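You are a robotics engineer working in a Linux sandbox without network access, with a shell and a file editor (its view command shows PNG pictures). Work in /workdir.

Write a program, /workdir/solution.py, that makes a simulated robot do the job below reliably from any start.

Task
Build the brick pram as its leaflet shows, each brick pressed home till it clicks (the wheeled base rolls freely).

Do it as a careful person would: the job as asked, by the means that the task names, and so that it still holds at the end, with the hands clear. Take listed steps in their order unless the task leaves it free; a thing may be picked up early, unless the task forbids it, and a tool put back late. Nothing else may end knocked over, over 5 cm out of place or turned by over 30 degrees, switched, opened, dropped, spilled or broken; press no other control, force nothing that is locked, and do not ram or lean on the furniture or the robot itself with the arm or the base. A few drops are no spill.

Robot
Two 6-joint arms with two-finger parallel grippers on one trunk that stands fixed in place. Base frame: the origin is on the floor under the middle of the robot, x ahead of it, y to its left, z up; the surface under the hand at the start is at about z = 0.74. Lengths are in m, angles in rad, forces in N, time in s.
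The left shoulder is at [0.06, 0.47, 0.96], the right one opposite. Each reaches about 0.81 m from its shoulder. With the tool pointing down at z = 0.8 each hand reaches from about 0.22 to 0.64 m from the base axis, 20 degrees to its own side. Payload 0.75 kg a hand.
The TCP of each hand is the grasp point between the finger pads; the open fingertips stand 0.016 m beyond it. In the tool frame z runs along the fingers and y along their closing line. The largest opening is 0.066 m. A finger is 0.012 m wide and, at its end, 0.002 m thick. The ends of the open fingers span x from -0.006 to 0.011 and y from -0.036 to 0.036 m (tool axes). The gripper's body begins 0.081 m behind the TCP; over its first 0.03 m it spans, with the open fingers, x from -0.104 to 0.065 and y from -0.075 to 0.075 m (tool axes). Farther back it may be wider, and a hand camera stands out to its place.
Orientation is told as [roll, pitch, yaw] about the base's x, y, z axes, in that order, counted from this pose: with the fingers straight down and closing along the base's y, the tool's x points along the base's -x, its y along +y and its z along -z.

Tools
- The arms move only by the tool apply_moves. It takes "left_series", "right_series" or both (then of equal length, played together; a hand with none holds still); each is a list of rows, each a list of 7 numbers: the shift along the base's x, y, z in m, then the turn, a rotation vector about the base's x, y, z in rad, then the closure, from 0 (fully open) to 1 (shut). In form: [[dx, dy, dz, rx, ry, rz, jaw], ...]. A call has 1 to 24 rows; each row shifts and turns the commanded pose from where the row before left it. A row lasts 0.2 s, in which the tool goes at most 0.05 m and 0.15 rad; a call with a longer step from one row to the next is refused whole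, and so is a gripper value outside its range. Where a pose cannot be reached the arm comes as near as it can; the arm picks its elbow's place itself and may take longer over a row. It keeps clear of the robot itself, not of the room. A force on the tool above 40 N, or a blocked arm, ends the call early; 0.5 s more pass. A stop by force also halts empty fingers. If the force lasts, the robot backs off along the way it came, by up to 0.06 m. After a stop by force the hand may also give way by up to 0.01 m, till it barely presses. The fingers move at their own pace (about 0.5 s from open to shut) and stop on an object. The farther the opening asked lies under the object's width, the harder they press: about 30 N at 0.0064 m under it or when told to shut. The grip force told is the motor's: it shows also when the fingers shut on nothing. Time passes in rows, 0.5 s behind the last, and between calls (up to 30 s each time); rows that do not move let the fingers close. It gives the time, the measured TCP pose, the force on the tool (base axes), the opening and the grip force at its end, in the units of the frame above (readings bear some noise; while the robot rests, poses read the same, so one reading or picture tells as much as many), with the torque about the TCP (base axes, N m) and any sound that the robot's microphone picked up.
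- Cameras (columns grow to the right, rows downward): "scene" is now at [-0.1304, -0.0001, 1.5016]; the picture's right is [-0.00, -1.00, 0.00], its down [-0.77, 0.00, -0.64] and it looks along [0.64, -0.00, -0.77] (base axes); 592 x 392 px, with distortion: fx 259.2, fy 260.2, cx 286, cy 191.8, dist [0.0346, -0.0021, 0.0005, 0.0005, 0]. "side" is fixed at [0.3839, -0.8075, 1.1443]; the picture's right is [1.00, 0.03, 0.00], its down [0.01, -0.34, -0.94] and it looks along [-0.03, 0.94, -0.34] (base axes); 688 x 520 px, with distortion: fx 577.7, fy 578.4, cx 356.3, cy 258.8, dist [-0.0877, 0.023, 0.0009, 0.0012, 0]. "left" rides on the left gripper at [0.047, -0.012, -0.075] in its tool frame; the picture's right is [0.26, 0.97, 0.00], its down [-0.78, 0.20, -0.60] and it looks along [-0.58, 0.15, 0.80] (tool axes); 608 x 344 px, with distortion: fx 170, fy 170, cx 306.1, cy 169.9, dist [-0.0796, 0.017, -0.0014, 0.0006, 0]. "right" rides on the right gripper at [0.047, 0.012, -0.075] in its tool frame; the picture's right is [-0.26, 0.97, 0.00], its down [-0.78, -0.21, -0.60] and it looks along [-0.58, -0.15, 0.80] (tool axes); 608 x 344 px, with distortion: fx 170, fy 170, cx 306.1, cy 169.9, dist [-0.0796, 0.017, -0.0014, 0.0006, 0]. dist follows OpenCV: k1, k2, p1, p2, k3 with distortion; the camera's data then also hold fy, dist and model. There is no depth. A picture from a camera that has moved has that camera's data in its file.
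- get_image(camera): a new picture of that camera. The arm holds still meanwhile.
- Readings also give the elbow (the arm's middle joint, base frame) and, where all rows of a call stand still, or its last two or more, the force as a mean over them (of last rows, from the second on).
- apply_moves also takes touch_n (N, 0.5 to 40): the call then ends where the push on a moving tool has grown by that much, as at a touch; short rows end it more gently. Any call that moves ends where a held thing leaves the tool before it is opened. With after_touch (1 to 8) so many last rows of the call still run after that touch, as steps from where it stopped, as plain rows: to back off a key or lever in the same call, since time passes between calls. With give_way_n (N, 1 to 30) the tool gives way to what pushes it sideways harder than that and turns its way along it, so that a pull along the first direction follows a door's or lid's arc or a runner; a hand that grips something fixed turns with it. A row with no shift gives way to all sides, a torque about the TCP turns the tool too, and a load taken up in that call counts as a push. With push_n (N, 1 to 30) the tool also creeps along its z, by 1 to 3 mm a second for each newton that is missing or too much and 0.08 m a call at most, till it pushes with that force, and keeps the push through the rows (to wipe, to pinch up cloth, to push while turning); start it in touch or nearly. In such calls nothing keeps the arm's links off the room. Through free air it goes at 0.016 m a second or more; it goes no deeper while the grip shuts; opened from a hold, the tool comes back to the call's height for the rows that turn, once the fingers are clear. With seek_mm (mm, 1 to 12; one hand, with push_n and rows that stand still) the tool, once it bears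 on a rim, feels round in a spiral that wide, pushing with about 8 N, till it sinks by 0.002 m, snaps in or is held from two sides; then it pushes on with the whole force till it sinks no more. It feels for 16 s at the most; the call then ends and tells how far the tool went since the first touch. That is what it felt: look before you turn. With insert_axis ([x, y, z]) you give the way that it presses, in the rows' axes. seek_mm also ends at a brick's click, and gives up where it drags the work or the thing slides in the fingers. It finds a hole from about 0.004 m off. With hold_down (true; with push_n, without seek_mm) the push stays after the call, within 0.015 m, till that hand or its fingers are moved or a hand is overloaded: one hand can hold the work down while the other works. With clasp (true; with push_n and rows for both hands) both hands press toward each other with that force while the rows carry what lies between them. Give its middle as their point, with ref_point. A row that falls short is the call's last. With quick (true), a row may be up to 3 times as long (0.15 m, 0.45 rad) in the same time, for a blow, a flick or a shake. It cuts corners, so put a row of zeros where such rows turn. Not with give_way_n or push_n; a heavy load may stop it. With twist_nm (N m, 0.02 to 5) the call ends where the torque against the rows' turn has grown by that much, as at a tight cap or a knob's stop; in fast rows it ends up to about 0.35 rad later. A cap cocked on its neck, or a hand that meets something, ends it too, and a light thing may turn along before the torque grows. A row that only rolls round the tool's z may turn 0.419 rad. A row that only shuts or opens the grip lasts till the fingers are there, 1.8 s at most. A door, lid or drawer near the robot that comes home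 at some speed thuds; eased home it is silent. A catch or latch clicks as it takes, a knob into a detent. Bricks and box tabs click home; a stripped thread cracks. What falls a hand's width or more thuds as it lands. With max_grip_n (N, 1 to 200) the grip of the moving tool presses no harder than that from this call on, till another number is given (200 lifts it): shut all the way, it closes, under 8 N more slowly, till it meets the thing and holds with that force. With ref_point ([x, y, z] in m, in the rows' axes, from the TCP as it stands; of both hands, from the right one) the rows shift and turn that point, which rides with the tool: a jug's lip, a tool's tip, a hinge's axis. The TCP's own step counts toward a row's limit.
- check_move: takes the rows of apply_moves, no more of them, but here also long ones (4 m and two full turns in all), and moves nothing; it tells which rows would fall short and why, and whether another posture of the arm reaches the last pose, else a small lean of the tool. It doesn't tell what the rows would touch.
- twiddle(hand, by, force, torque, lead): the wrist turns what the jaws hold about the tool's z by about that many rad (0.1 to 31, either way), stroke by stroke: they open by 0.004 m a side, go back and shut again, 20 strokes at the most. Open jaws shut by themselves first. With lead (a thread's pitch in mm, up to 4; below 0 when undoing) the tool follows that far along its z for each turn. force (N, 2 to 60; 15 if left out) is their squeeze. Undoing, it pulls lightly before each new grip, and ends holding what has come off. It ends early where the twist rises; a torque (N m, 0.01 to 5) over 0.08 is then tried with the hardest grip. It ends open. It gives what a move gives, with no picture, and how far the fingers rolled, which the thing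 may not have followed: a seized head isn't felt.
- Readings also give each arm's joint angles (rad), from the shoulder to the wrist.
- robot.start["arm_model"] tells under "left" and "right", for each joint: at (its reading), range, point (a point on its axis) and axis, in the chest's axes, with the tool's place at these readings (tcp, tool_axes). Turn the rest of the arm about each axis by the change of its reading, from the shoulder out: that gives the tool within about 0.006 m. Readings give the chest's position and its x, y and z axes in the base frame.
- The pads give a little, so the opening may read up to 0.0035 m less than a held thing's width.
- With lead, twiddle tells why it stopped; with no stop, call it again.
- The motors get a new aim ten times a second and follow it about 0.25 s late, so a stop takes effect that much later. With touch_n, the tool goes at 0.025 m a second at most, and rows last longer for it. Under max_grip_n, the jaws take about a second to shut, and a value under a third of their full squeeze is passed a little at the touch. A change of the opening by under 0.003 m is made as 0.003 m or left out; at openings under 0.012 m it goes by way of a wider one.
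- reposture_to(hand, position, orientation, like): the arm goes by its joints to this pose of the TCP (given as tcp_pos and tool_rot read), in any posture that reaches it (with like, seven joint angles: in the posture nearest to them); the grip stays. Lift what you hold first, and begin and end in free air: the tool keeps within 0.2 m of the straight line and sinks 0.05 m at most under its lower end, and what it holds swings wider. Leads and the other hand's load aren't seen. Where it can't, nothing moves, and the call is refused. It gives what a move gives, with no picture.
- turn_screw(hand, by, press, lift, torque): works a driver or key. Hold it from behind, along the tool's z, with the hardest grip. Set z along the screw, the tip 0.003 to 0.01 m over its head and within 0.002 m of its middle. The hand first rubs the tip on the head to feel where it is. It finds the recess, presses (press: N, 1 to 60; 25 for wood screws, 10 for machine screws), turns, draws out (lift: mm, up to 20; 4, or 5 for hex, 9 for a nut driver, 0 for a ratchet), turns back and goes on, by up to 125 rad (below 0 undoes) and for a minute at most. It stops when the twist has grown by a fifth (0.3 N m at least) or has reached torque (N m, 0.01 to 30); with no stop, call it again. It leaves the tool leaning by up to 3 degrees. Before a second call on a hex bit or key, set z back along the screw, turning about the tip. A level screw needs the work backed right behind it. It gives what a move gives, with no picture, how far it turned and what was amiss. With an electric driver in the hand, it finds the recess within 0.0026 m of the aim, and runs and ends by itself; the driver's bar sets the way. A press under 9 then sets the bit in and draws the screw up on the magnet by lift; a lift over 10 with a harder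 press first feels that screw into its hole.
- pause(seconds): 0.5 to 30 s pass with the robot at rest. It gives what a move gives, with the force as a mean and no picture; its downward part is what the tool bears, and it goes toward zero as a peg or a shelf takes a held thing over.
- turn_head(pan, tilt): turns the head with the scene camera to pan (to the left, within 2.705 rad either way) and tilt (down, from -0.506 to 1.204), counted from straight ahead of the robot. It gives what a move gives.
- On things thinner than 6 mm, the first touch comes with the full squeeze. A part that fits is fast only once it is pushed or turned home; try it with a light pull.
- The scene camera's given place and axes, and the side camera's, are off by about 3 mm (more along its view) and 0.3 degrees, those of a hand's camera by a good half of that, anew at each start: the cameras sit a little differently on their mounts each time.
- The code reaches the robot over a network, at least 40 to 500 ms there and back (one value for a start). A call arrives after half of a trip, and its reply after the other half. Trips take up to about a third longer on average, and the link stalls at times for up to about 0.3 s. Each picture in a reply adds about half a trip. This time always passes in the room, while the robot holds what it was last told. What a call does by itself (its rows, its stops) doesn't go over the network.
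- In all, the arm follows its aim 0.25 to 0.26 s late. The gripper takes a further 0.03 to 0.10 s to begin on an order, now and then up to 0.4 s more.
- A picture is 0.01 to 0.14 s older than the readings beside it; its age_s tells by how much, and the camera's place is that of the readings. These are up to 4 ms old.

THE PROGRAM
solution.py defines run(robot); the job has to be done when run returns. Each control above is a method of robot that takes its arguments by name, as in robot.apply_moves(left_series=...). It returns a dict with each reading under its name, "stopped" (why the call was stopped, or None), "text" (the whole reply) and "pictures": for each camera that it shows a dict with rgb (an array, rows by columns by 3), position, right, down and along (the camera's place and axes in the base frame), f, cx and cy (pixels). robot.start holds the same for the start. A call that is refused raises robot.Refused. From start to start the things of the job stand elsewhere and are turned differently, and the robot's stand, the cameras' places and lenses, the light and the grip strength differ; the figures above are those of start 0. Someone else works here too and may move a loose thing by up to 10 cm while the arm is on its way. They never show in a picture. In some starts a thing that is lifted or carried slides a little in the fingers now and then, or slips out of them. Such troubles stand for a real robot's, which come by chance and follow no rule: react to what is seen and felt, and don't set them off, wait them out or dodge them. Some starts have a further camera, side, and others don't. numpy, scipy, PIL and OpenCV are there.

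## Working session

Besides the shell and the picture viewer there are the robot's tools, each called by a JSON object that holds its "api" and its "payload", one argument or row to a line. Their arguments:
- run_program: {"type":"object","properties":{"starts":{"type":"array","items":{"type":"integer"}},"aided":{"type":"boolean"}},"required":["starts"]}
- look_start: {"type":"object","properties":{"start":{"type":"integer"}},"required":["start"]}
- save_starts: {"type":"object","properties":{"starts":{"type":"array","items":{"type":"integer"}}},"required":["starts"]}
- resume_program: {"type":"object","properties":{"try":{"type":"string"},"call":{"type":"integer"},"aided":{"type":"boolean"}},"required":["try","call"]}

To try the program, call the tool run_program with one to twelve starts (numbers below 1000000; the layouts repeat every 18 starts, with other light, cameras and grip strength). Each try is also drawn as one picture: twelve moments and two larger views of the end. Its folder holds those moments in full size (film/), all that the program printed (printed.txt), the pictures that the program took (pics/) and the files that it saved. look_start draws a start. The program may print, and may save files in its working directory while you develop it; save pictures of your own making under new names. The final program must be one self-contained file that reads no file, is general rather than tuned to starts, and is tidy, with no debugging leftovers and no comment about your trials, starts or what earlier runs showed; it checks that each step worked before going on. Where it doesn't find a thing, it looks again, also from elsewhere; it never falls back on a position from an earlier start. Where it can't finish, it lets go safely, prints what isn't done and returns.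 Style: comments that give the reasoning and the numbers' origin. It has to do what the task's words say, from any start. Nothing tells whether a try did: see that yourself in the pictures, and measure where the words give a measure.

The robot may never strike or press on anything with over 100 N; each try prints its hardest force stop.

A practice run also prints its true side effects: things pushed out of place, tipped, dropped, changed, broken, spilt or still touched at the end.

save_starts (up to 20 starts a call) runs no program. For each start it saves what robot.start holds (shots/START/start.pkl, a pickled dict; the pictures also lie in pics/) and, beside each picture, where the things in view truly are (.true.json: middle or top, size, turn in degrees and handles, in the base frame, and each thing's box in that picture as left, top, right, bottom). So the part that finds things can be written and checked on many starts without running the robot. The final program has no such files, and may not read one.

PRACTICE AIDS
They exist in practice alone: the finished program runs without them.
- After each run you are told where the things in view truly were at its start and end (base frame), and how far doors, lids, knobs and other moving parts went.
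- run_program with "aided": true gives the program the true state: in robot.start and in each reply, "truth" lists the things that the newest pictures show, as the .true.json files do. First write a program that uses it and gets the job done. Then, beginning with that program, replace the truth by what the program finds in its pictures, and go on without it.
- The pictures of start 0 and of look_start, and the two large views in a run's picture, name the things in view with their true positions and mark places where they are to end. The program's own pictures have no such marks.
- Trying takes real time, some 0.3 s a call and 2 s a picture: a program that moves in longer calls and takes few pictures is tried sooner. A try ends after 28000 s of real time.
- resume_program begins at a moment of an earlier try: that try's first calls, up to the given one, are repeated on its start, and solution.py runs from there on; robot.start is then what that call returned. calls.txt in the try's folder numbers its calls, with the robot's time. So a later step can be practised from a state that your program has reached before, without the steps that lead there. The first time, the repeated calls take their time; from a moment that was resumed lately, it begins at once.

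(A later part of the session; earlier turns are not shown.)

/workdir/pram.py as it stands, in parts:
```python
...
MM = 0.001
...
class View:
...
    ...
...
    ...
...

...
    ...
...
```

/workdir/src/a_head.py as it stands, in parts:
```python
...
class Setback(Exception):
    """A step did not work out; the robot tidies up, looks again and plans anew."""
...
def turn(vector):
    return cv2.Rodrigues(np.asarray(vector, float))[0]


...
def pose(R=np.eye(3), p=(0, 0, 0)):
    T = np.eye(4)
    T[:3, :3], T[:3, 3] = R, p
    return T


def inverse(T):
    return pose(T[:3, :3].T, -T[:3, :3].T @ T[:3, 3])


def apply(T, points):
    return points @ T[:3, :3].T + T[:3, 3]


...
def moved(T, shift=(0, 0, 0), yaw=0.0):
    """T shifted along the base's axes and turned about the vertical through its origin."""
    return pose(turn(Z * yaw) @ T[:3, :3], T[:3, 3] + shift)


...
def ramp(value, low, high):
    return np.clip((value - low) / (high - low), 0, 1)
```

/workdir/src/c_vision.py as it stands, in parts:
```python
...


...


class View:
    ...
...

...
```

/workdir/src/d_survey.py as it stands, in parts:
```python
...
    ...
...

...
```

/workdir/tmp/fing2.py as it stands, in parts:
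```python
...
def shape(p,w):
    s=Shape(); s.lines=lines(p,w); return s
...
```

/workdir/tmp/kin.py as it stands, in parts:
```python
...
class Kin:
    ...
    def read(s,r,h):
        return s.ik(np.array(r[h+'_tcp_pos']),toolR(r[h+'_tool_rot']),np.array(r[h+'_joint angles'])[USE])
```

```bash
            sideways = eye - foot - axis * (axis @ (eye - foot))
            u, ratio = unit(sideways), radius / np.linalg.norm(sideways)
            v, top = np.cross(axis, u), foot + axis * length
            if is_stud:
                add_ring(top, u, v, radius, STUD_RIM, 99)
                add_ring(top, u, v, STUD_BORE, STUD_HOLE, 99)
                continue
            add_ring(foot, u, v, radius, CURVE, 4)
            add_ring(top, u, v, radius, CURVE, 4)
            for side in (-1, 1) if ratio < 1 else ():
                flank = radius * (u * ratio + side * v * np.sqrt(1 - ratio ** 2))
                add_line(foot + flank, top + flank, CURVE)
        points, tangents, stretches, sorts = map(np.concatenate, zip(*pieces))
        seen = ~self.hides(eye, points)
        return points[seen], tangents[seen], stretches[seen], sorts[seen]


SHAPES = {slot.kind: Shape([(slot.kind, np.eye(4))]) for line in LEAFLET for slot in line}


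def pram_shape(slots):
    return Shape([(BASE, np.eye(4))] + [(slot.kind, slot.pose) for slot in slots])


def symmetries(kind):
    """The turns about its z after which a brick looks the same (a round one: some of them)."""
    count = {"slope": 1, "round": 12}.get(kind.form, 4 if kind.across == kind.along else 2)
    return [pose(turn(Z * 2 * np.pi * i / count)) for i in range(count)]


def rests(kind):
    """The ways a brick can lie, the upright one first, with its middle over the origin."""
    turns = [0 * X, -90 * Y, 180 * X]
    if kind.form != "round" and kind.along > kind.across:
        turns += [90 * X, -90 * X] if kind.form == "slope" else [90 * X]
    poses = []
    for vector in turns:
        R = turn(vector * DEG)
        on_studs = STUD_HEIGHT if R[2, 2] < -0.5 else 0
        height = np.abs(R[2]) @ half_size(kind) + on_studs
        poses.append(pose(R, Z * height - R[:, 2] * kind.height / 2))
    return poses


# ---------------------------------------------------------------------------------------------
# The gripper, in the tool's frame.  The task gives the body's size; the fingers were measured
# in the hand cameras' pictures at several openings.
# ---------------------------------------------------------------------------------------------

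FULL_OPENING = 66 * MM
TIP = np.array([3.5, 0, 15.7]) * MM     # midway between the fingertips
TIP_HALF_WIDTH, TIP_THICKNESS = 4.8 * MM, 2.2 * MM
TOOL_DOWN = np.diag([-1.0, 1.0, -1.0])  # the tool's axes at roll = pitch = yaw = 0


def finger_section(opening, side, height):
    """The corners of a finger, which is a wedge, at a height over its tip: the camera's side
    inside and outside, then the far side inside and outside."""
    inner, outer = opening / 2 + 0.1 * height, opening / 2 + TIP_THICKNESS + 0.42 * height
    near, far = TIP[0] + TIP_HALF_WIDTH + 0.2 * height, TIP[0] - TIP_HALF_WIDTH - 0.36 * height
    return np.array([(x, side * y, TIP[2] - height) for x in (near, far) for y in (inner, outer)])


def finger_knuckle(opening, side):
    """The corners of the bulge at the finger's root, next to the camera."""
    return np.array([(x * MM, side * (opening / 2 + y * MM), z * MM) for y in (3.5, 27)
                     for x, z in ((19, -40), (28, -44), (33, -52), (33, -64), (-28, -58))])


def finger_outline(opening):
    """The three edges of each fingertip that stand out against the table."""
    shape = Shape()
    for side in (-1, 1):
        tip, up = finger_section(opening, side, 0), finger_section(opening, side, 27 * MM)
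        shape.lines += [(tip[0], tip[2]), (tip[1], up[1]), (tip[2], up[2])]
    return shape


def gripper_points(opening):
    points = []
    for side, height in itertools.product((-1, 1), (0, 3, 6, 10, 15, 21, 28, 36, 46, 58, 72)):
        corners = finger_section(opening, side, height * MM)
        points += [corners[:2] + t * (corners[2:] - corners[:2]) for t in (0, 0.25, 0.5, 0.75, 1)]
    for xs, z in (((-45, -20, 0, 20, 45, 65), -81), ((-104, -85, -65), -109)):
        points.append(np.array([(x, y, z) for x in xs for y in range(-75, 76, 25)]) * MM)
    return np.vstack(points)


E
cat > c_vision.py <<'E'
# ---------------------------------------------------------------------------------------------
# Pictures: colours give a thing's place to some millimetres, edges to a tenth of one.
# ---------------------------------------------------------------------------------------------

def sample(image, pixels):
    flat = pixels.reshape(-1, pixels.shape[-2], 2).astype(np.float32)
    values = cv2.remap(image, flat[..., 0], flat[..., 1], cv2.INTER_LINEAR,
                       borderMode=cv2.BORDER_REPLICATE)
    return values.reshape(*pixels.shape[:-1], -1)


def fill_hull(canvas, pixels, value):
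    hull = cv2.convexHull(np.rint(np.clip(pixels, -2000, 2000) * 16).astype(np.int32))
    cv2.fillConvexPoly(canvas, hull, value, shift=4)


def grown(mask, pixels):
    disc = cv2.getStructuringElement(cv2.MORPH_ELLIPSE, (2 * pixels + 1, 2 * pixels + 1))
    return cv2.dilate(mask, disc)


class View:
    """A picture with its camera.  blind is 1 on the pixels that are to be left out."""

    def __init__(self, picture):
        self.image = np.asarray(picture["rgb"], np.float32)
        self.size = np.array(self.image.shape[1::-1])
        u, _, v = np.linalg.svd(np.array([picture[k] for k in ("right", "down", "along")]).T)
        self.pose = pose(u @ v, picture["position"])
        self.focal = np.array([picture["f"], picture.get("fy", picture["f"])])
        self.centre = np.array([picture["cx"], picture["cy"]])
        self.distortion = np.array(picture.get("dist", [0] * 5), float)
        self.blind = np.zeros(self.image.shape[:2], np.float32)
        self.smooth = cv2.GaussianBlur(self.image, (0, 0), 0.6)
        self.gradient = [cv2.Sobel(self.smooth, cv2.CV_32F, i, 1 - i) / 8 for i in (1, 0)]
        self.colours = {}

    def project(self, T, points):
        """The pixels of points that are given in the frame T."""
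        seen = apply(inverse(self.pose) @ T, points)
        x, y = np.moveaxis(seen[..., :2] / np.maximum(seen[..., 2:], MM), -1, 0)
        k1, k2, p1, p2, k3 = self.distortion
        r = np.minimum(x * x + y * y, 6.0)      # the lens model holds only inside the picture
        gain = 1 + r * (k1 + r * (k2 + r * k3))
        return np.stack([x * gain + 2 * p1 * x * y + p2 * (r + 2 * x * x),
                         y * gain + 2 * p2 * x * y + p1 * (r + 2 * y * y)], -1) \
            * self.focal + self.centre

    def on_level(self, pixel, z):
        """The point at the height z that a pixel shows."""
        matrix = pose(np.diag([*self.focal, 1]))[:3, :3]
        matrix[:2, 2] = self.centre
        ray = cv2.undistortPoints(np.array([[pixel]], float), matrix, self.distortion)[0, 0]
        ray = self.pose[:3, :3] @ np.r_[ray, 1]
        return self.pose[:3, 3] + ray * (z - self.pose[2, 3]) / min(ray[2], -0.05)

    def silhouette(self, shape, T):
        mask = np.zeros_like(self.blind)
        for _, corners in shape.patches:
            fill_hull(mask, self.project(T, corners), 1)
        return mask

    def board_colour(self):
        """The median of the birch-coloured pixels, or None if there are too few."""
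        red, green, blue = np.moveaxis(self.smooth + 1, 2, 0)
        birch = ((red > 1.06 * green) & (red < 1.42 * green) & (blue > 0.56 * green)
                 & (blue < 0.86 * green) & (green > 80) & (self.blind == 0))
        return np.median(self.smooth[birch], axis=0) if birch.sum() > 1500 else None

    def sort_colours(self, board):
        """Tells for each pixel, from 0 to 1, how much it is of each colour.  Ratios to the
        board's colour cancel light and colour cast; the limits lie midway between the set's
        colours on that scale."""
        logs = np.log((self.smooth + 10) / (board + 10)).astype(np.float32)
        red, blue, light = logs[..., 0] - logs[..., 1], logs[..., 2] - logs[..., 1], logs.mean(2)
        from_grey = np.hypot(red + 0.16, blue - 0.27)
        self.colours = {
            "blue": ramp(blue, 0.35, 0.55) * ramp(red, 0.05, -0.08),
            "red": ramp(red, 0.3, 0.55) * ramp(blue, 0.48, 0.38),
            "pink": ramp(red, 0.03, 0.15) * ramp(blue, 0.22, 0.36) * ramp(light, -0.65, -0.4),
            "yellow": ramp(blue, -0.13, -0.35) * ramp(red, 0.5, 0.35),
            "white": ramp(blue, 0.11, 0.19) * ramp(red, -0.27, -0.21) * ramp(red, 0.02, -0.06)
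            * ramp(blue, 0.45, 0.37) * ramp(light, -0.5, -0.25),
            "dark": ramp(light, -0.35, -0.6) * ramp(from_grey, 0.3, 0.2),
            "board": ramp(np.hypot(red, blue), 0.18, 0.12) * ramp(light, -0.6, -0.4),
        }


Sighting = namedtuple("Sighting", "pose score fill")


def spot(view, shape, T, yaws, radius):
    """Slides and turns the shape's coloured silhouette over the picture, up to radius from T
    and at T's height.  score: pixels that fit less those that don't; fill: their mean."""
    middle = apply(T, shape.corners().mean(0))
    pixel = view.project(np.eye(4), middle)
    scale = view.focal[0] / np.linalg.norm(middle - view.pose[:3, 3])
    slide = int(np.ceil(radius * scale))
    half = int(np.abs(view.project(T, shape.corners()) - pixel).max() * 1.5) + 3
    corner = np.rint(pixel).astype(int) - half
    window = np.float32([[1, 0, slide - corner[0]], [0, 1, slide - corner[1]]])
    names = sorted({colour for colour, _ in shape.patches})
    *votes, seen = [cv2.warpAffine(layer * (1 - view.blind), window, (2 * (half + slide) + 1,) * 2)
                    for layer in [2 * view.colours[name] - 1 for name in names] + [1]]
    best = None
    for yaw in yaws:
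        turned = pose(p=middle) @ pose(turn(Z * yaw)) @ pose(p=-middle) @ T
        eye = apply(inverse(turned), view.pose[:3, 3])
        canvas = np.zeros((3 * (2 * half + 1),) * 2, np.uint8)  # drawn finer, for soft borders
        for colour, corners in sorted(shape.patches,
                                      key=lambda patch: -np.linalg.norm(patch[1].mean(0) - eye)):
            fill_hull(canvas, 3 * (view.project(turned, corners) - corner) + 1,
                      1 + names.index(colour))
        masks = [cv2.resize(np.float32(canvas == 1 + i), (2 * half + 1,) * 2,
                            interpolation=cv2.INTER_AREA) for i in range(len(names))]
        scores = sum(cv2.matchTemplate(vote, mask, cv2.TM_CCORR)
                     for vote, mask in zip(votes, masks))
        _, score, _, (u, v) = cv2.minMaxLoc(scores)
        if best is None or score > best.score:
            area = (seen[v:v + 2 * half + 1, u:u + 2 * half + 1] * sum(masks)).sum()
            shift = view.on_level(pixel + (u - slide, v - slide), middle[2]) \
                - view.on_level(pixel, middle[2])
            best = Sighting(moved(turned, shift), score, score / max(area, 0.2 * np.sum(masks), 1))
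    return best


class Outline:
    """The visible edges of a shape at the pose T, two pixels apart, and how they move with T."""

    def __init__(self, view, shape, T):
        eye = apply(inverse(T), view.pose[:3, 3])
        points, tangents, stretches, sorts = shape.edges(
            eye, 2 * np.linalg.norm(eye) / view.focal[0])
        pixels = view.project(T, points)
        free = ((pixels > 3) & (pixels < view.size - 4)).all(1) \
            & (sample(view.blind, pixels)[:, 0] < 0.1)
        if free.sum() < 20:
            raise Setback("too little of it is in view")
        points, self.pixels, self.sorts = points[free], pixels[free], sorts[free]
        self.stretches = np.unique(stretches[free], return_inverse=True)[1]
        along = view.project(T, points + 0.1 * MM * tangents[free]) - self.pixels
        self.tangents = along / (np.linalg.norm(along, axis=1)[:, None] + 1e-12)
        self.normals = self.tangents[:, ::-1] * (-1, 1)
        self.motion = np.stack([view.project(nudged(T, 1e-5 * change), points) - self.pixels
                                for change in np.eye(6)], 2) / 1e-5
        self.motion_across = np.einsum("ni,nik->nk", self.normals, self.motion)
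        members = np.float32(self.stretches == np.arange(self.stretches.max() + 1)[:, None])
        self.counts = members.sum(1)
        self.mean = members / self.counts[:, None]      # averages over each stretch
        self.stretch_sorts = np.rint(self.mean @ self.sorts)

    def contrast(self, view, chosen, shifts):
        """The step in colour across the chosen stretches, at each of the shifts of their
        points.  The mean over a stretch keeps faint edges and loses the grain."""
        points = chosen[self.stretches]
        at = self.pixels[points, None] + (shifts if shifts.ndim == 2 else shifts[points])
        steps = sum(sample(view.gradient[i], at) * self.normals[points, i, None, None]
                    for i in (0, 1))
        means = self.mean[chosen][:, points] @ steps.reshape(len(steps), -1)
        return np.linalg.norm(means.reshape(len(means), -1, 3), axis=2)


def search(view, shape, T, guess, sigma, reach=14):
    """The pose, up to reach pixels from T, at which the edges have most contrast.  Random poses
    are scored on tables of contrast that are blurred less and less, and the best are varied."""
    outline = Outline(view, shape, T)
    sides = np.isin(outline.stretch_sorts, (LINE, CURVE))
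    holes = outline.stretch_sorts == STUD_HOLE
    if not sides.any():
        raise Setback("none of its sides is in view")
    steps = np.arange(-reach, reach + 0.1, 0.5)
    contrast = outline.contrast(view, sides, steps[:, None] * outline.normals[:, None])
    contrast = np.maximum(0, contrast - 0.8 * gaussian_filter1d(contrast, 4, mode="nearest"))
    side_table = contrast / (contrast + 2.5) * outline.counts[sides, None]
    side_motion = outline.mean[sides] @ outline.motion_across
    if holes.any():
        grid = np.stack(np.meshgrid(steps[::2], steps[::2]), -1)
        contrast = outline.contrast(view, holes, grid.reshape(-1, 2))
        hole_table = (contrast / (contrast + 10) * outline.counts[holes, None]).reshape(
            -1, *grid.shape[:2])
        hole_motion = np.einsum("gn,nik->gik", outline.mean[holes], outline.motion)
    expected = offset(T, guess)
    stiffness = (side_motion.T * outline.counts[sides]) @ side_motion / outline.counts[sides].sum()
    random = np.random.default_rng(0)
    changes = expected + random.normal(size=(6000, 6)) * sigma
    for blur, keep in ((2, 150), (1.6, 100), (1.3, 60), (1, 40), (0.8, 20), (0.6, 10), (0.4, 3)):
        table = gaussian_filter1d(side_table, 2 * blur)
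        i = np.clip(np.rint((changes @ side_motion.T + reach) * 2), 0, 4 * reach).astype(int)
        scores = table[np.arange(len(table)), i].sum(1)
        scores -= (((changes - expected) / sigma) ** 2).sum(1)
        if holes.any():
            table = gaussian_filter1d(gaussian_filter1d(hole_table, blur, 1), blur, 2)
            i = np.rint(np.einsum("dk,gik->dgi", changes, hole_motion) + reach)
            i = np.clip(i, 0, 2 * reach).astype(int)
            scores += table[np.arange(len(table)), i[..., 1], i[..., 0]].sum(1)
        best = changes[np.argsort(-scores)[:keep]]
        scatter = np.linalg.cholesky(np.linalg.inv(stiffness / (0.45 * blur) ** 2
                                                   + np.diag(4 / sigma ** 2)))
        changes = np.vstack([best, best[random.integers(keep, size=2000)]
                             + random.normal(size=(2000, 6)) @ scatter.T])
    return nudged(T, best[0])


def refine(view, shape, T, guess, sigma):
    """Pulls the edges onto the nearest steps in colour, to a fraction of a pixel."""
    prior = np.diag(1 / sigma ** 2)
    for reach in (2.5, 1.5, 1.5):
        outline = Outline(view, shape, T)
        steps = np.arange(-reach - 1.5, reach + 1.6, 0.5)
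        across = outline.pixels[:, None] + steps[:, None] * outline.normals[:, None]
        profile = sum(sample(view.image, across + i * outline.tangents[:, None])
                      for i in (-1, 0, 1)) / 3
        slope = np.linalg.norm(profile[:, 3:] + profile[:, 2:-1] - profile[:, 1:-2]
                               - profile[:, :-3], axis=2) / 2
        before, here, after = slope[:, :-2], slope[:, 1:-1], slope[:, 2:]
        peaks = (steps[1:-4] + steps[4:-1]) / 2 \
            + 0.25 * (before - after) / np.minimum(before - 2 * here + after, -1e-6)
        strength = ((here >= before) & (here > after)) * here ** 2 / (here ** 2 + 12 ** 2)
        # Shading shifts the edges of round things, so they count less than straight ones.
        trust = np.array([1, 0.3, 0.5, 0.5])[outline.sorts]
        motion, change = outline.motion_across, np.zeros(6)
        for width in reach * np.array([0.6, 0.45, 0.33, 0.33]):
            miss = (peaks - (motion @ change)[:, None]) / width
            weights = strength * np.exp(-0.5 * np.minimum(miss ** 2, 50))
            total = weights.sum(1)
            wanted = (weights * peaks).sum(1) / (total + 1e-9)
            weighted = motion.T * np.minimum(total, 1) * trust / max(1, 2 * width) ** 2
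            change = np.linalg.solve(weighted @ motion + prior,
                                     weighted @ wanted + prior @ offset(T, guess))
        T = nudged(T, change)
    return T


def support(view, shape, T):
    """For each edge point of the shape, from 0 to 1, whether the picture has an edge there."""
    outline = Outline(view, shape, T)
    steps = np.arange(-3, 3.1, 0.5)
    contrast = outline.contrast(view, outline.counts > 0, steps[:, None] * outline.normals[:, None])
    on = contrast[:, np.abs(steps) < 0.6].max(1)
    beside = contrast[:, np.abs(steps) > 1.4].mean(1)
    return ramp(on - beside, 0.3, 2.5)[outline.stretches]


def locate(view, shape, guess, sigma):
    T = search(view, shape, guess, guess, sigma)
    if sigma[0] > 2.5 * MM:     # after a long step the edges' motion has to be reckoned anew
        T = search(view, shape, T, guess, sigma)
    return refine(view, shape, T, guess, sigma)


E
cat > d_survey.py <<'E'
# ---------------------------------------------------------------------------------------------
# The table as the scene camera sees it
# ---------------------------------------------------------------------------------------------

TABLE_Z = 0.74                  # as the task gives it
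BOARD_Z = TABLE_Z + 9 * MM      # the board on which the set is laid out
# The part of the table that the arms reach, beyond the robot's own platform (x from, x to, y).
REACH_NEAR, REACH_FAR, REACH_WIDE = 0.19, 0.74, 0.70
PLATFORM_Z = 0.85


class Item:
    """A loose brick.  inspected: a hand camera has seen which one it is and how it lies."""

    def __init__(self, kind, T, inspected=False):
        self.kind, self.pose, self.inspected = kind, T, inspected
        self.shape = SHAPES[kind]

    def middle(self):
        return apply(self.pose, Z * self.kind.height / 2)

    def upright(self):
        return self.pose[2, 2] > 0.9


class Table:
    def __init__(self):
        self.board = None               # its corners (x, y)
        self.built = []                 # the slots that are filled
        self.pram = pram_shape([])
        self.pram_pose = None
        self.items = []

    def inside_board(self, point):
        """The point's distance from the board's edge; below 0 beside the board."""
        return cv2.pointPolygonTest(self.board, (float(point[0]), float(point[1])), True)

    def level(self, point):
        return BOARD_Z if self.inside_board(point) > 0 else TABLE_Z

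    def missing(self):
        return [slot for line in LEAFLET for slot in line if slot not in self.built]

    def fill(self, slot):
        self.built.append(slot)
        self.pram = pram_shape(self.built)

    def survey(self, view):
        self._limit(view, REACH_FAR)
        colour = view.board_colour()
        if colour is None:
            raise Setback("the board is not in view")
        view.sort_colours(colour)
        self._find_board(view)
        self._limit(view, self.board[:, 0].max() + 0.03)    # the leaflet lies behind the board
        self._find_pram(view)
        taken = grown(view.silhouette(self.pram, self.pram_pose), 1)
        known, self.items = self.items, []
        for colour in sorted({slot.kind.colour for slot in self.missing()}):
            view.colours[colour] *= 1 - taken
            self._find_bricks(view, colour, known)

    @staticmethod
    def _limit(view, far):
        corners = [(x, y, TABLE_Z + z) for x, z in ((REACH_NEAR, 0), (far, 0), (far - 0.1, 0.12))
                   for y in (-REACH_WIDE, 0, REACH_WIDE)]
        view.blind[:] = 1
        fill_hull(view.blind, view.project(np.eye(4), np.array(corners)), 0)

    def _find_board(self, view):
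        birch = np.uint8(view.colours["board"] * (1 - view.blind) > 0.5)
        birch = cv2.morphologyEx(birch, cv2.MORPH_OPEN, np.ones((3, 3), np.uint8))
        contours, _ = cv2.findContours(grown(birch, 2), cv2.RETR_EXTERNAL, cv2.CHAIN_APPROX_NONE)
        region = np.zeros_like(birch)
        cv2.drawContours(region, contours, int(np.argmax([cv2.contourArea(c) for c in contours]))
                         if contours else -1, 1, cv2.FILLED)
        if (region * birch).sum() < 1000:
            raise Setback("the board is not in view")
        border = cv2.convexHull(cv2.findNonZero(region * birch))[:, 0]
        points = np.float32([view.on_level(pixel, BOARD_Z)[:2] for pixel in border])
        self.board = cv2.boxPoints(cv2.minAreaRect(points))

    def _find_pram(self, view):
        T = self.pram_pose
        if T is None:
            T = pose(p=(*self.board.mean(0), BOARD_Z + DECK_HEIGHT))
        # The bare base looks the same from both ends; its end next to the robot gets the hood.
        widest = 180 if len(self.built) > 3 else 80
        for yaws, radius in (([0], 0.3), (range(-widest, widest + 1, 10), 0.03),
                             (range(-6, 7, 2), 0.01)):
            T, _, fill = spot(view, self.pram, T, np.array(yaws) * DEG, radius)
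        if fill < 0.3:
            raise Setback("the pram is not in view")
        self.pram_pose = T

    def _find_bricks(self, view, colour, known):
        """Explains a colour's patches by the missing bricks, always taking the best fit next."""
        kinds = [slot.kind for slot in self.missing() if slot.kind.colour == colour]
        while kinds:
            patches = np.uint8(view.colours[colour] * (1 - view.blind) > 0.5)
            count, _, stats, centres = cv2.connectedComponentsWithStats(patches)
            found = []
            for i in sorted(range(1, count), key=lambda i: -stats[i, cv2.CC_STAT_AREA])[:4]:
                point = view.on_level(centres[i], BOARD_Z + BRICK / 2)
                for kind in dict.fromkeys(kinds):
                    point = view.on_level(centres[i], self.level(point) + kind.height / 2)
                    sighting = Sighting(pose(p=point - Z * kind.height / 2), 0, 0)
                    span = 360 // len(symmetries(kind))
                    for yaws, radius in ((range(0, span, 15), 0.04), (range(-9, 10, 3), 0.004)):
                        sighting = spot(view, SHAPES[kind], sighting.pose,
                                        np.array(yaws) * DEG, radius)
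                    if sighting.fill > 0.1:
                        found.append((sighting.score, Item(kind, sighting.pose)))
            if not found:
                return
            item = max(found, key=lambda entry: entry[0])[1]
            view.colours[colour] *= 1 - grown(view.silhouette(item.shape, item.pose), 1)
            # What a hand camera saw from close by holds as long as the brick stays in its place.
            for old in known:
                if (old.inspected and old.kind in kinds
                        and np.linalg.norm((old.middle() - item.middle())[:2]) < 8 * MM):
                    item = old
            kinds.remove(item.kind)
            self.items.append(item)


E
cat > /workdir/build.sh <<'E'
cd /workdir; cat src/[a-z]_*.py | python -c "import sys; print(sys.stdin.read().rstrip())" > pram.py
E
cd /workdir; sh build.sh; cat > tmp/tsurvey.py <<'E'
import sys,pickle,json,time; sys.path.insert(0,'/workdir')
from pram import *
np.set_printoptions(precision=3,suppress=True,linewidth=200)
NAME={'blue two-by-four brick':BLUE_2X4,'white two-by-four brick':WHITE_2X4,'white two-by-two brick':WHITE_2X2,'pink two-by-two building plate':PINK_PLATE,'blue one-by-four brick':BLUE_1X4,'red two-by-four brick':RED_2X4,'red two-by-four sloped brick':RED_SLOPE,'yellow round brick':YELLOW_ROUND,'yellow one-by-four brick':YELLOW_1X4,'black one-by-four building plate':BLACK_PLATE}
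def check(t,truth):
    out=[];worst=0;wy=0
    b=[x for x in truth if 'base' in x['name']]
    if b: b=b[0]; out.append('pram %.0f %.0f %.0fdeg'%(*(t.pram_pose[:2,3]-b['centre'][:2])*1e3,np.degrees(np.arctan2(t.pram_pose[1,0],t.pram_pose[0,0]))-b['yaw']))
    for it in t.items:
        x=min([x for x in truth if x['name'] in NAME],key=lambda x:np.linalg.norm(it.middle()[:2]-x['centre'][:2])); d=np.linalg.norm(it.middle()[:2]-x['centre'][:2])*1e3
        per=360/len(symmetries(it.kind)) if it.kind!=RED_SLOPE else 180
        dy=(np.degrees(np.arctan2(it.pose[1,0],it.pose[0,0]))-x['yaw']+(0 if 'slope' in x['name'] else 90)+per/2)%per-per/2
        if it.kind.form=='round' or not it.upright(): dy=0
        if NAME[x['name']]!=it.kind or d>8 or abs(dy)>10: out.append('%s->%s d%.0f y%.0f'%(NAME[x['name']].name,it.kind.name,d,dy))
        else: worst=max(worst,d); wy=max(wy,abs(dy))
    return '%d/%d worst %.0fmm %.0fdeg '%(len(t.items),len(t.missing()),worst,wy)+'; '.join(out)
if __name__=='__main__':
  for s in range(18):
    st=pickle.load(open(f'shots/{s}/start.pkl','rb')); v=View(st['pictures']['scene']); truth=json.load(open(f'shots/{s}/pics/000_scene.true.json'))['things']
    t=Table(); t0=time.time()
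    try: t.survey(v); print(s,'%.1fs'%(time.time()-t0),t.board.min(0),t.board.max(0),check(t,truth))
    except Setback as e: print(s,e)
E
python tmp/tsurvey.py
```

```text
0 0.4s [ 0.231 -0.356] [0.553 0.404] 14/14 worst 7mm 6deg pram -7 1 0deg; yellow 1x4->black 1x4 plate d174 y7; pink 2x2 plate->pink 2x2 plate d2 y27; red 2x4->red slope d3 y0; red slope->red 2x4 d6 y-21; blue 2x4->white 2x4 d347 y82; blue 2x4->white 2x2 d418 y-11
1 0.4s [ 0.27 -0.41] [0.59  0.351] 14/14 worst 8mm 5deg pram -13 -0 -1deg; yellow round->black 1x4 plate d417 y-84; pink 2x2 plate->pink 2x2 plate d8 y18; red 2x4->red slope d4 y1; red 2x4->red 2x4 d6 y-11; red slope->red 2x4 d10 y-20; yellow round->white 2x4 d316 y-78; yellow round->white 2x2 d321 y39
2 0.5s [ 0.336 -0.356] [0.645 0.404] 14/14 worst 7mm 7deg pram -0 2 2deg; blue 2x4->blue 2x4 d5 y12; yellow 1x4->black 1x4 plate d217 y-6; pink 2x2 plate->pink 2x2 plate d5 y25; red 2x4->red slope d5 y-4; red slope->red 2x4 d4 y-11; white 2x2->white 2x4 d325 y86; yellow round->white 2x2 d316 y19; black 1x4 plate->yellow round d128 y0
3 0.4s [ 0.29  -0.409] [0.599 0.353] 14/14 worst 6mm 6deg pram 2 -1 0deg; yellow 1x4->black 1x4 plate d182 y15; pink 2x2 plate->pink 2x2 plate d7 y25; red 2x4->red slope d10 y-1; red slope->red 2x4 d1 y-11; blue 2x4->white 2x4 d345 y29; blue 1x4->white 2x2 d358 y-12
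4 0.4s [ 0.284 -0.343] [0.586 0.352] 14/14 worst 6mm 10deg pram -4 3 0deg; blue 2x4->black 1x4 plate d332 y13; pink 2x2 plate->pink 2x2 plate d4 y13; red 2x4->red slope d3 y2; red slope->red 2x4 d8 y-17; blue 2x4->white 2x4 d218 y-11; blue 2x4->white 2x2 d272 y-14
5 0.4s [ 0.334 -0.429] [0.645 0.333] 12/14 worst 8mm 1deg pram 4 -2 -4deg; blue 2x4->blue 1x4 d8 y-8; blue 2x4->blue 1x4 d9 y0; yellow round->black 1x4 plate d267 y19; pink 2x2 plate->pink 2x2 plate d10 y25; red 2x4->red slope d13 y-1; red 2x4->red 2x4 d9 y-11; red slope->red 2x4 d4 y-17; yellow round->white 2x4 d281 y-87; yellow round->white 2x2 d126 y-2; yellow round->yellow round d8 y0
6 0.4s [ 0.327 -0.298] [0.639 0.451] 14/14 worst 7mm 8deg pram -5 2 1deg; yellow 1x4->black 1x4 plate d232 y4; red 2x4->red slope d6 y-3; red slope->red 2x4 d5 y-10; yellow round->white 2x4 d292 y89; yellow round->white 2x2 d295 y32; black 1x4 plate->yellow round d137 y0
7 0.4s [ 0.236 -0.457] [0.547 0.306] 12/14 worst 8mm 6deg pram 1 3 2deg; yellow round->black 1x4 plate d248 y19; pink 2x2 plate->pink 2x2 plate d7 y13; red 2x4->red slope d9 y-1; red slope->red 2x4 d4 y10; white 2x2->white 2x4 d364 y80; yellow round->white 2x2 d436 y34
8 0.5s [ 0.229 -0.453] [0.53  0.299] 14/14 worst 8mm 6deg pram -13 1 0deg; blue 1x4->blue 1x4 d8 y-1; blue 1x4->blue 1x4 d9 y3; yellow round->black 1x4 plate d132 y10; red 2x4->red slope d5 y-1; red 2x4->red 2x4 d10 y2; red slope->red 2x4 d13 y7; yellow round->yellow round d9 y0; yellow round->yellow round d9 y0
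9 0.4s [ 0.386 -0.359] [0.691 0.394] 12/14 worst 3mm 4deg pram -369 -150 -80deg; blue 2x4->blue 1x4 d2 y-3; blue 2x4->blue 1x4 d3 y6; yellow round->black 1x4 plate d228 y1; pink 2x2 plate->pink 2x2 plate d4 y13; red 2x4->red slope d8 y-1; red slope->red 2x4 d4 y-17; yellow round->white 2x4 d216 y88; blue 2x4->white 2x2 d354 y6; yellow round->yellow round d180 y0; yellow 1x4->yellow round d153 y0
10 0.5s [ 0.333 -0.411] [0.645 0.355] 14/14 worst 7mm 10deg pram 0 1 -2deg; yellow round->black 1x4 plate d228 y16; red 2x4->red slope d9 y-1; red slope->red 2x4 d3 y-23; yellow round->white 2x4 d340 y85; yellow round->white 2x2 d217 y4; black 1x4 plate->yellow round d138 y0
11 0.5s [ 0.388 -0.417] [0.698 0.344] 14/14 worst 7mm 10deg pram 114 230 -18deg; blue 2x4->blue 2x4 d11 y6; blue 1x4->blue 1x4 d10 y-1; blue 1x4->blue 1x4 d10 y3; yellow round->black 1x4 plate d233 y34; red 2x4->red slope d6 y-1; red 2x4->red 2x4 d10 y-1; red slope->red 2x4 d7 y-17; yellow round->white 2x4 d153 y-83; yellow round->white 2x2 d255 y13; blue 1x4->yellow round d129 y0; yellow 1x4->yellow round d214 y0
12 0.5s [ 0.333 -0.35 ] [0.646 0.409] 14/14 worst 8mm 7deg pram -0 6 2deg; blue 2x4->blue 2x4 d8 y3; blue 2x4->blue 2x4 d9 y-3; yellow round->black 1x4 plate d304 y22; pink 2x2 plate->pink 2x2 plate d8 y13; red 2x4->red slope d8 y-1; red slope->red 2x4 d7 y-11; yellow round->white 2x4 d201 y34; yellow round->white 2x2 d316 y19; black 1x4 plate->yellow round d132 y0; yellow 1x4->yellow round d211 y0
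13 0.5s [ 0.287 -0.516] [0.593 0.243] 14/14 worst 8mm 1deg pram -3 -7 0deg; blue 2x4->blue 2x4 d9 y-3; blue 1x4->blue 1x4 d8 y3; pink 2x2 plate->black 1x4 plate d162 y-44; pink 2x2 plate->pink 2x2 plate d8 y7; red 2x4->red slope d7 y-1; red slope->red 2x4 d7 y13; yellow round->white 2x4 d372 y-89; yellow round->white 2x2 d366 y31; yellow round->yellow round d8 y0
14 0.5s [ 0.33  -0.402] [0.642 0.352] 13/14 worst 7mm 2deg pram -5 6 2deg; blue 2x4->blue 1x4 d6 y6; yellow round->black 1x4 plate d233 y13; pink 2x2 plate->pink 2x2 plate d7 y22; red 2x4->red slope d6 y-2; red slope->red 2x4 d8 y-20; yellow round->white 2x4 d230 y-21; yellow round->white 2x2 d140 y1; black 1x4 plate->yellow round d136 y0; yellow 1x4->yellow round d134 y0
15 0.4s [ 0.279 -0.329] [0.595 0.437] 14/14 worst 8mm 4deg pram 1 -2 2deg; blue 1x4->black 1x4 plate d160 y-31; red 2x4->red slope d8 y-1; red slope->red 2x4 d2 y-14; yellow round->white 2x4 d291 y64; yellow round->white 2x2 d319 y-32
16 0.4s [ 0.284 -0.311] [0.585 0.44 ] 13/14 worst 8mm 7deg pram -9 -4 2deg; blue 2x4->blue 1x4 d6 y3; blue 1x4->black 1x4 plate d180 y5; pink 2x2 plate->pink 2x2 plate d8 y22; red 2x4->red slope d7 y-1; red slope->red 2x4 d8 y-14; blue 2x4->white 2x4 d244 y-38; yellow round->white 2x2 d289 y7; yellow round->yellow round d9 y0
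17 0.4s [ 0.248 -0.306] [0.578 0.461] 14/14 worst 0mm 0deg pram 6 6 1deg; blue 2x4->blue 2x4 d13 y1; blue 2x4->blue 2x4 d12 y2; blue 1x4->blue 1x4 d12 y-2; blue 1x4->blue 1x4 d13 y-4; blue 1x4->black 1x4 plate d112 y25; pink 2x2 plate->pink 2x2 plate d11 y12; red 2x4->red slope d11 y-5; red 2x4->red 2x4 d13 y-2; red slope->red 2x4 d9 y-12; yellow round->white 2x4 d277 y31; yellow round->white 2x2 d292 y24; yellow 1x4->yellow 1x4 d10 y-1; yellow round->yellow round d8 y0; yellow round->yellow round d516 y0
```

```bash
cd /workdir; ls src; wc -l pram.py; cat > tmp/vsurvey.py <<'E'
import sys,pickle,json,time; sys.path.insert(0,'/workdir'); sys.path.insert(0,'/workdir/tmp')
from tsurvey import *
COL=dict(blue=(255,0,0),red=(0,0,255),yellow=(0,220,255),pink=(255,100,255),white=(255,255,255),dark=(0,110,0),board=(40,70,100))
def vis(pic,t=None,box=(130,130,470,290),z=2.8):
    v=View(pic); t=t or Table()
    try: t.survey(v)
    except Setback as e: print(e)
    bl=v.blind.copy(); v2=View(pic); v2.blind=bl; v2.sort_colours(v2.board_colour())
    m=sum(v2.colours[c][...,None]*np.array(COL[c]) for c in COL)*(1-0.6*bl[...,None])
    x0,y0,x1,y1=box; out=[]
    for im in (v.image[...,::-1],m):
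        im=cv2.resize(np.clip(im[y0:y1,x0:x1],0,255).astype(np.uint8),None,fx=z,fy=z,interpolation=cv2.INTER_CUBIC)
        for sh,T in [(i.shape,i.pose) for i in t.items]+([(t.pram,t.pram_pose)] if t.pram_pose is not None else []):
            for c,P in sh.patches: cv2.polylines(im,[cv2.convexHull(np.rint((v.project(T,P)-(x0,y0)+.5)*z-.5).astype(np.int32))],True,(255,255,0),1)
        out.append(im)
    return np.hstack(out)
if __name__=='__main__':
    cv2.imwrite('tmp/a.png',np.vstack([vis(pickle.load(open(f'shots/{s}/start.pkl','rb'))['pictures']['scene']) for s in (0,12)]))
E
rm -f tmp/a.png; python tmp/vsurvey.py
```

```text
a_head.py
b_shapes.py
c_vision.py
d_survey.py
727 pram.py
```

View /workdir/tmp/a.png

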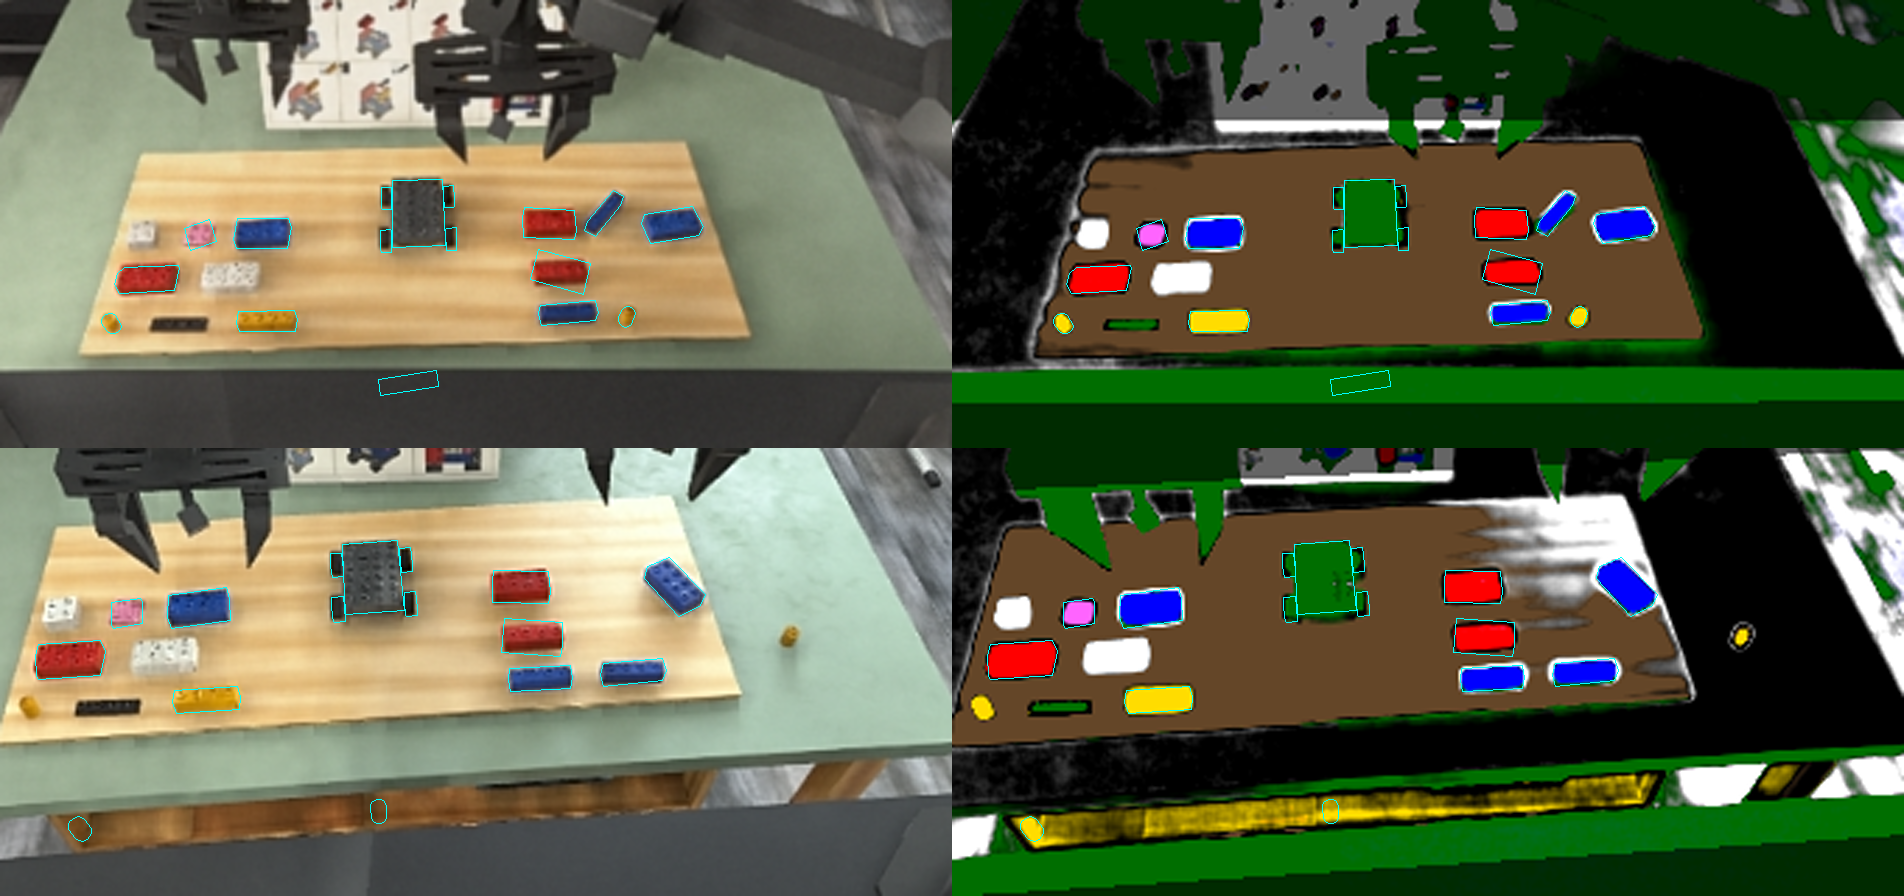

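```bash
cd /workdir; python - <<'E'
s=open('src/c_vision.py').read()
a=s.index("    def sort_colours"); b=s.index("Sighting = ")
s=s[:a]+'''    def sort_colours(self, board):
        """Tells for each pixel, from 0 to 1, how much it is of each colour.  Ratios to the
        board's colour cancel light and colour cast.  On that scale grey lies at red -0.16, blue
        0.27, and each limit lies where a blurred border is half brick and half board."""
        logs = np.log((self.smooth + 10) / (board + 10)).astype(np.float32)
        red, blue, light = logs[..., 0] - logs[..., 1], logs[..., 2] - logs[..., 1], logs.mean(2)
        from_grey, green = np.hypot(red + 0.16, blue - 0.27), -red - blue
        self.colours = {
            "blue": ramp(blue, 0.33, 0.5) * ramp(red, 0.05, -0.08),
            "red": ramp(red, 0.17, 0.43) * ramp(blue, 0.45, 0.35) * ramp(blue, -0.3, -0.15),
            "pink": ramp(red, 0.04, 0.14) * ramp(red, 0.6, 0.45) * ramp(blue, 0.16, 0.3)
            * ramp(light, -0.6, -0.35),
            "yellow": ramp(blue, -0.15, -0.35) * ramp(red, 0.5, 0.35),
            "white": ramp(from_grey, 0.19, 0.11) * ramp(green, 0, -0.06) * ramp(light, -0.5, -0.25),
            "dark": ramp(from_grey, 0.36, 0.26) * ramp(green, 0.08, 0.02)
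            * ramp(light, -0.3, -0.6),
            "board": ramp(np.hypot(red, blue), 0.2, 0.14) * ramp(light, -0.6, -0.4),
            "table": ramp(green, 0.04, 0.08) * ramp(red, -0.12, -0.18) * ramp(light, -0.8, -0.6),
        }


'''+s[b:]
a=s.index("def spot("); b=s.index("class Outline")
s=s[:a]+'''def spot(view, shape, T, yaws, radius):
    """Slides and turns the shape's coloured silhouette over the picture, up to radius from T
    and at T's height.  score: the pixels that fit less those that don't, and less the same colour
    all round it, so that a wide area of that colour scores 0; fill: the score per pixel."""
    middle = apply(T, shape.corners().mean(0))
    pixel = view.project(np.eye(4), middle)
    scale = view.focal[0] / np.linalg.norm(middle - view.pose[:3, 3])
    slide, margin = int(np.ceil(radius * scale)), int(np.ceil(4 * MM * scale))
    half = int(min(np.abs(view.project(T, shape.corners()) - pixel).max() * 1.4, 200)) + margin + 3
    size, corner = 2 * half + 1, np.rint(pixel).astype(int) - half
    window = np.float32([[1, 0, slide - corner[0]], [0, 1, slide - corner[1]]])
    names = list(dict.fromkeys(colour for colour, _ in shape.patches))
    *layers, seen = [cv2.warpAffine(layer * (1 - view.blind), window, (size + 2 * slide,) * 2)
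                     for layer in [view.colours[name] for name in names] + [1]]
    best = None
    for yaw in yaws:
        turned = pose(p=middle) @ pose(turn(Z * yaw)) @ pose(p=-middle) @ T
        eye = apply(inverse(turned), view.pose[:3, 3])
        canvas = np.zeros((3 * size, 3 * size), np.uint8)       # drawn finer, for soft borders
        for colour, corners in sorted(shape.patches,
                                      key=lambda patch: -np.linalg.norm(patch[1].mean(0) - eye)):
            fill_hull(canvas, 3 * (view.project(turned, corners) - corner) + 1,
                      1 + names.index(colour))
        masks = [cv2.resize(np.float32(canvas == 1 + i), (size, size),
                            interpolation=cv2.INTER_AREA) for i in range(len(names))]
        whole = sum(masks)
        ring = grown(whole, margin + 1) - grown(whole, 1)
        masks[0] = masks[0] - 0.5 * ring * masks[0].sum() / max(ring.sum(), 1)
        scores = sum(cv2.matchTemplate(layer, kernel, cv2.TM_CCORR) for layer, kernel
                     in zip(layers + [seen], [2 * mask for mask in masks] + [-whole]))
        _, score, _, (u, v) = cv2.minMaxLoc(scores)
        if best is None or score > best.score:
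            area = max((seen[v:v + size, u:u + size] * whole).sum(), 0.2 * whole.sum(), 1)
            shift = view.on_level(pixel + (u - slide, v - slide), middle[2]) \\
                - view.on_level(pixel, middle[2])
            best = Sighting(moved(turned, shift), score, score / area)
    return best


'''+s[b:]
open('src/c_vision.py','w').write(s)
s=open('src/d_survey.py').read()
s=s.replace('''        self._limit(view, self.board[:, 0].max() + 0.03)    # the leaflet lies behind the board
''','''        self._limit(view, self.board[:, 0].max() + 0.02)    # the leaflet lies behind the board
        top = self._patch(view, view.colours["board"] + view.colours["table"])
        view.blind[:] = 1
        fill_hull(view.blind, top, 0)
''')
a=s.index("    def _find_board"); b=s.index("    def _find_pram")
s=s[:a]+'''    @staticmethod
    def _patch(view, colour):
        """The border pixels of the largest patch of a colour."""
        mask = np.uint8(colour * (1 - view.blind) > 0.5)
        mask = cv2.morphologyEx(mask, cv2.MORPH_OPEN, np.ones((3, 3), np.uint8))
        _, labels = cv2.connectedComponents(grown(mask, 2))
        sizes = np.bincount(labels[mask > 0], minlength=1)
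        if sizes.max() < 1000:
            raise Setback("the board is not in view")
        return cv2.convexHull(cv2.findNonZero(mask * (labels == sizes.argmax())))[:, 0]

    def _find_board(self, view):
        border = self._patch(view, view.colours["board"])
        points = np.float32([view.on_level(pixel, BOARD_Z)[:2] for pixel in border])
        self.board = cv2.boxPoints(cv2.minAreaRect(points))

'''+s[b:]
s=s.replace("[:4]:","[:6]:")
open('src/d_survey.py','w').write(s)
s=open('tmp/tsurvey.py').read()
s=s.replace("d>8 or abs(dy)>10","d>15 or abs(dy)>15")
open('tmp/tsurvey.py','w').write(s)
E
sh build.sh; python tmp/tsurvey.py
```

```text
0 0.7s [ 0.227 -0.357] [0.554 0.405] 14/14 worst 7mm 5deg pram -8 1 -2deg; blue 1x4->black 1x4 plate d149 y-12; red 2x4->red slope d1 y-6; red slope->red 2x4 d4 y-3
1 0.7s [ 0.27  -0.412] [0.591 0.352] 14/14 worst 8mm 5deg pram -13 -1 3deg; blue 2x4->black 1x4 plate d157 y77; red 2x4->red slope d7 y1; red slope->red 2x4 d10 y13
2 0.7s [ 0.335 -0.357] [0.645 0.404] 14/14 worst 8mm 14deg pram -5 2 2deg; blue 2x4->black 1x4 plate d243 y50; red 2x4->red slope d6 y-1; red slope->red 2x4 d5 y-2
3 0.7s [ 0.289 -0.409] [0.6   0.354] 14/14 worst 9mm 11deg pram 2 -0 2deg; yellow round->black 1x4 plate d186 y79; red 2x4->red slope d5 y-1; red slope->red 2x4 d0 y-5
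4 0.7s [ 0.283 -0.4  ] [0.587 0.353] 13/14 worst 7mm 10deg pram -7 2 0deg; pink 2x2 plate->black 1x4 plate d169 y-44; red 2x4->red slope d3 y2; red slope->red 2x4 d8 y-14
5 0.6s [ 0.334 -0.431] [0.645 0.334] 14/14 worst 10mm 7deg pram 3 -2 0deg; blue 2x4->black 1x4 plate d206 y75; red 2x4->red slope d8 y-1; red slope->red 2x4 d4 y13; yellow round->white 2x2 d126 y4
6 0.7s [ 0.326 -0.302] [0.64  0.452] 14/14 worst 7mm 9deg pram -9 5 -1deg; white 2x2->black 1x4 plate d150 y-78; red 2x4->red slope d5 y0; red slope->red 2x4 d8 y-10
7 0.6s [ 0.237 -0.458] [0.547 0.307] 12/14 worst 11mm 8deg pram -3 4 0deg; red 2x4->red slope d7 y-1; red slope->red 2x4 d4 y10
8 0.7s [ 0.229 -0.454] [0.531 0.301] 14/14 worst 10mm 3deg pram -12 2 0deg; red 2x4->red slope d7 y-1; red slope->red 2x4 d12 y7
9 0.7s [ 0.385 -0.36 ] [0.691 0.395] 13/14 worst 7mm 13deg pram -4 -3 2deg; pink 2x2 plate->black 1x4 plate d194 y1; red 2x4->red slope d4 y-7; red slope->red 2x4 d3 y-11; yellow round->white 2x2 d143 y-2; black 1x4 plate->yellow round d145 y0
10 0.8s [ 0.334 -0.41 ] [0.646 0.356] 14/14 worst 8mm 7deg pram -4 2 2deg; white 2x2->black 1x4 plate d144 y-49; red 2x4->red slope d5 y-1; red slope->red 2x4 d2 y-5; yellow round->white 2x4 d141 y1; black 1x4 plate->yellow round d138 y0
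11 1.0s [ 0.388 -0.417] [0.699 0.345] 14/14 worst 11mm 6deg pram -2 -8 0deg; yellow 1x4->black 1x4 plate d169 y3; red 2x4->red slope d6 y-1; red slope->red 2x4 d8 y-17; yellow round->white 2x2 d203 y10; black 1x4 plate->yellow round d147 y0; blue 1x4->yellow round d129 y0
12 0.8s [ 0.332 -0.351] [0.647 0.41 ] 14/14 worst 10mm 7deg pram -4 6 0deg; blue 2x4->black 1x4 plate d129 y78; red 2x4->red slope d8 y2; red slope->red 2x4 d8 y-8; black 1x4 plate->yellow round d131 y0
13 0.7s [ 0.287 -0.517] [0.594 0.243] 14/14 worst 9mm 3deg pram -3 -8 0deg; blue 2x4->black 1x4 plate d198 y45; red 2x4->red slope d7 y2; red slope->red 2x4 d7 y7
14 0.6s [ 0.33  -0.402] [0.643 0.354] 14/14 worst 10mm 14deg pram -5 3 2deg; blue 2x4->black 1x4 plate d150 y0; red 2x4->red slope d6 y1; red slope->red 2x4 d7 y10
15 0.7s [ 0.281 -0.329] [0.595 0.438] 14/14 worst 9mm 3deg pram 2 -1 0deg; yellow 1x4->black 1x4 plate d130 y-4; red 2x4->red slope d7 y-4; red slope->red 2x4 d3 y-8
16 0.7s [ 0.283 -0.312] [0.587 0.442] 13/14 worst 9mm 13deg pram -8 -4 0deg; blue 2x4->blue 1x4 d6 y0; red 2x4->red slope d8 y-1; red slope->red 2x4 d7 y-14
17 0.7s [ 0.248 -0.307] [0.58  0.462] 13/14 worst 13mm 7deg pram 6 6 -1deg; pink 2x2 plate->black 1x4 plate d247 y69; red 2x4->red slope d11 y1; red slope->red 2x4 d6 y-3
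```

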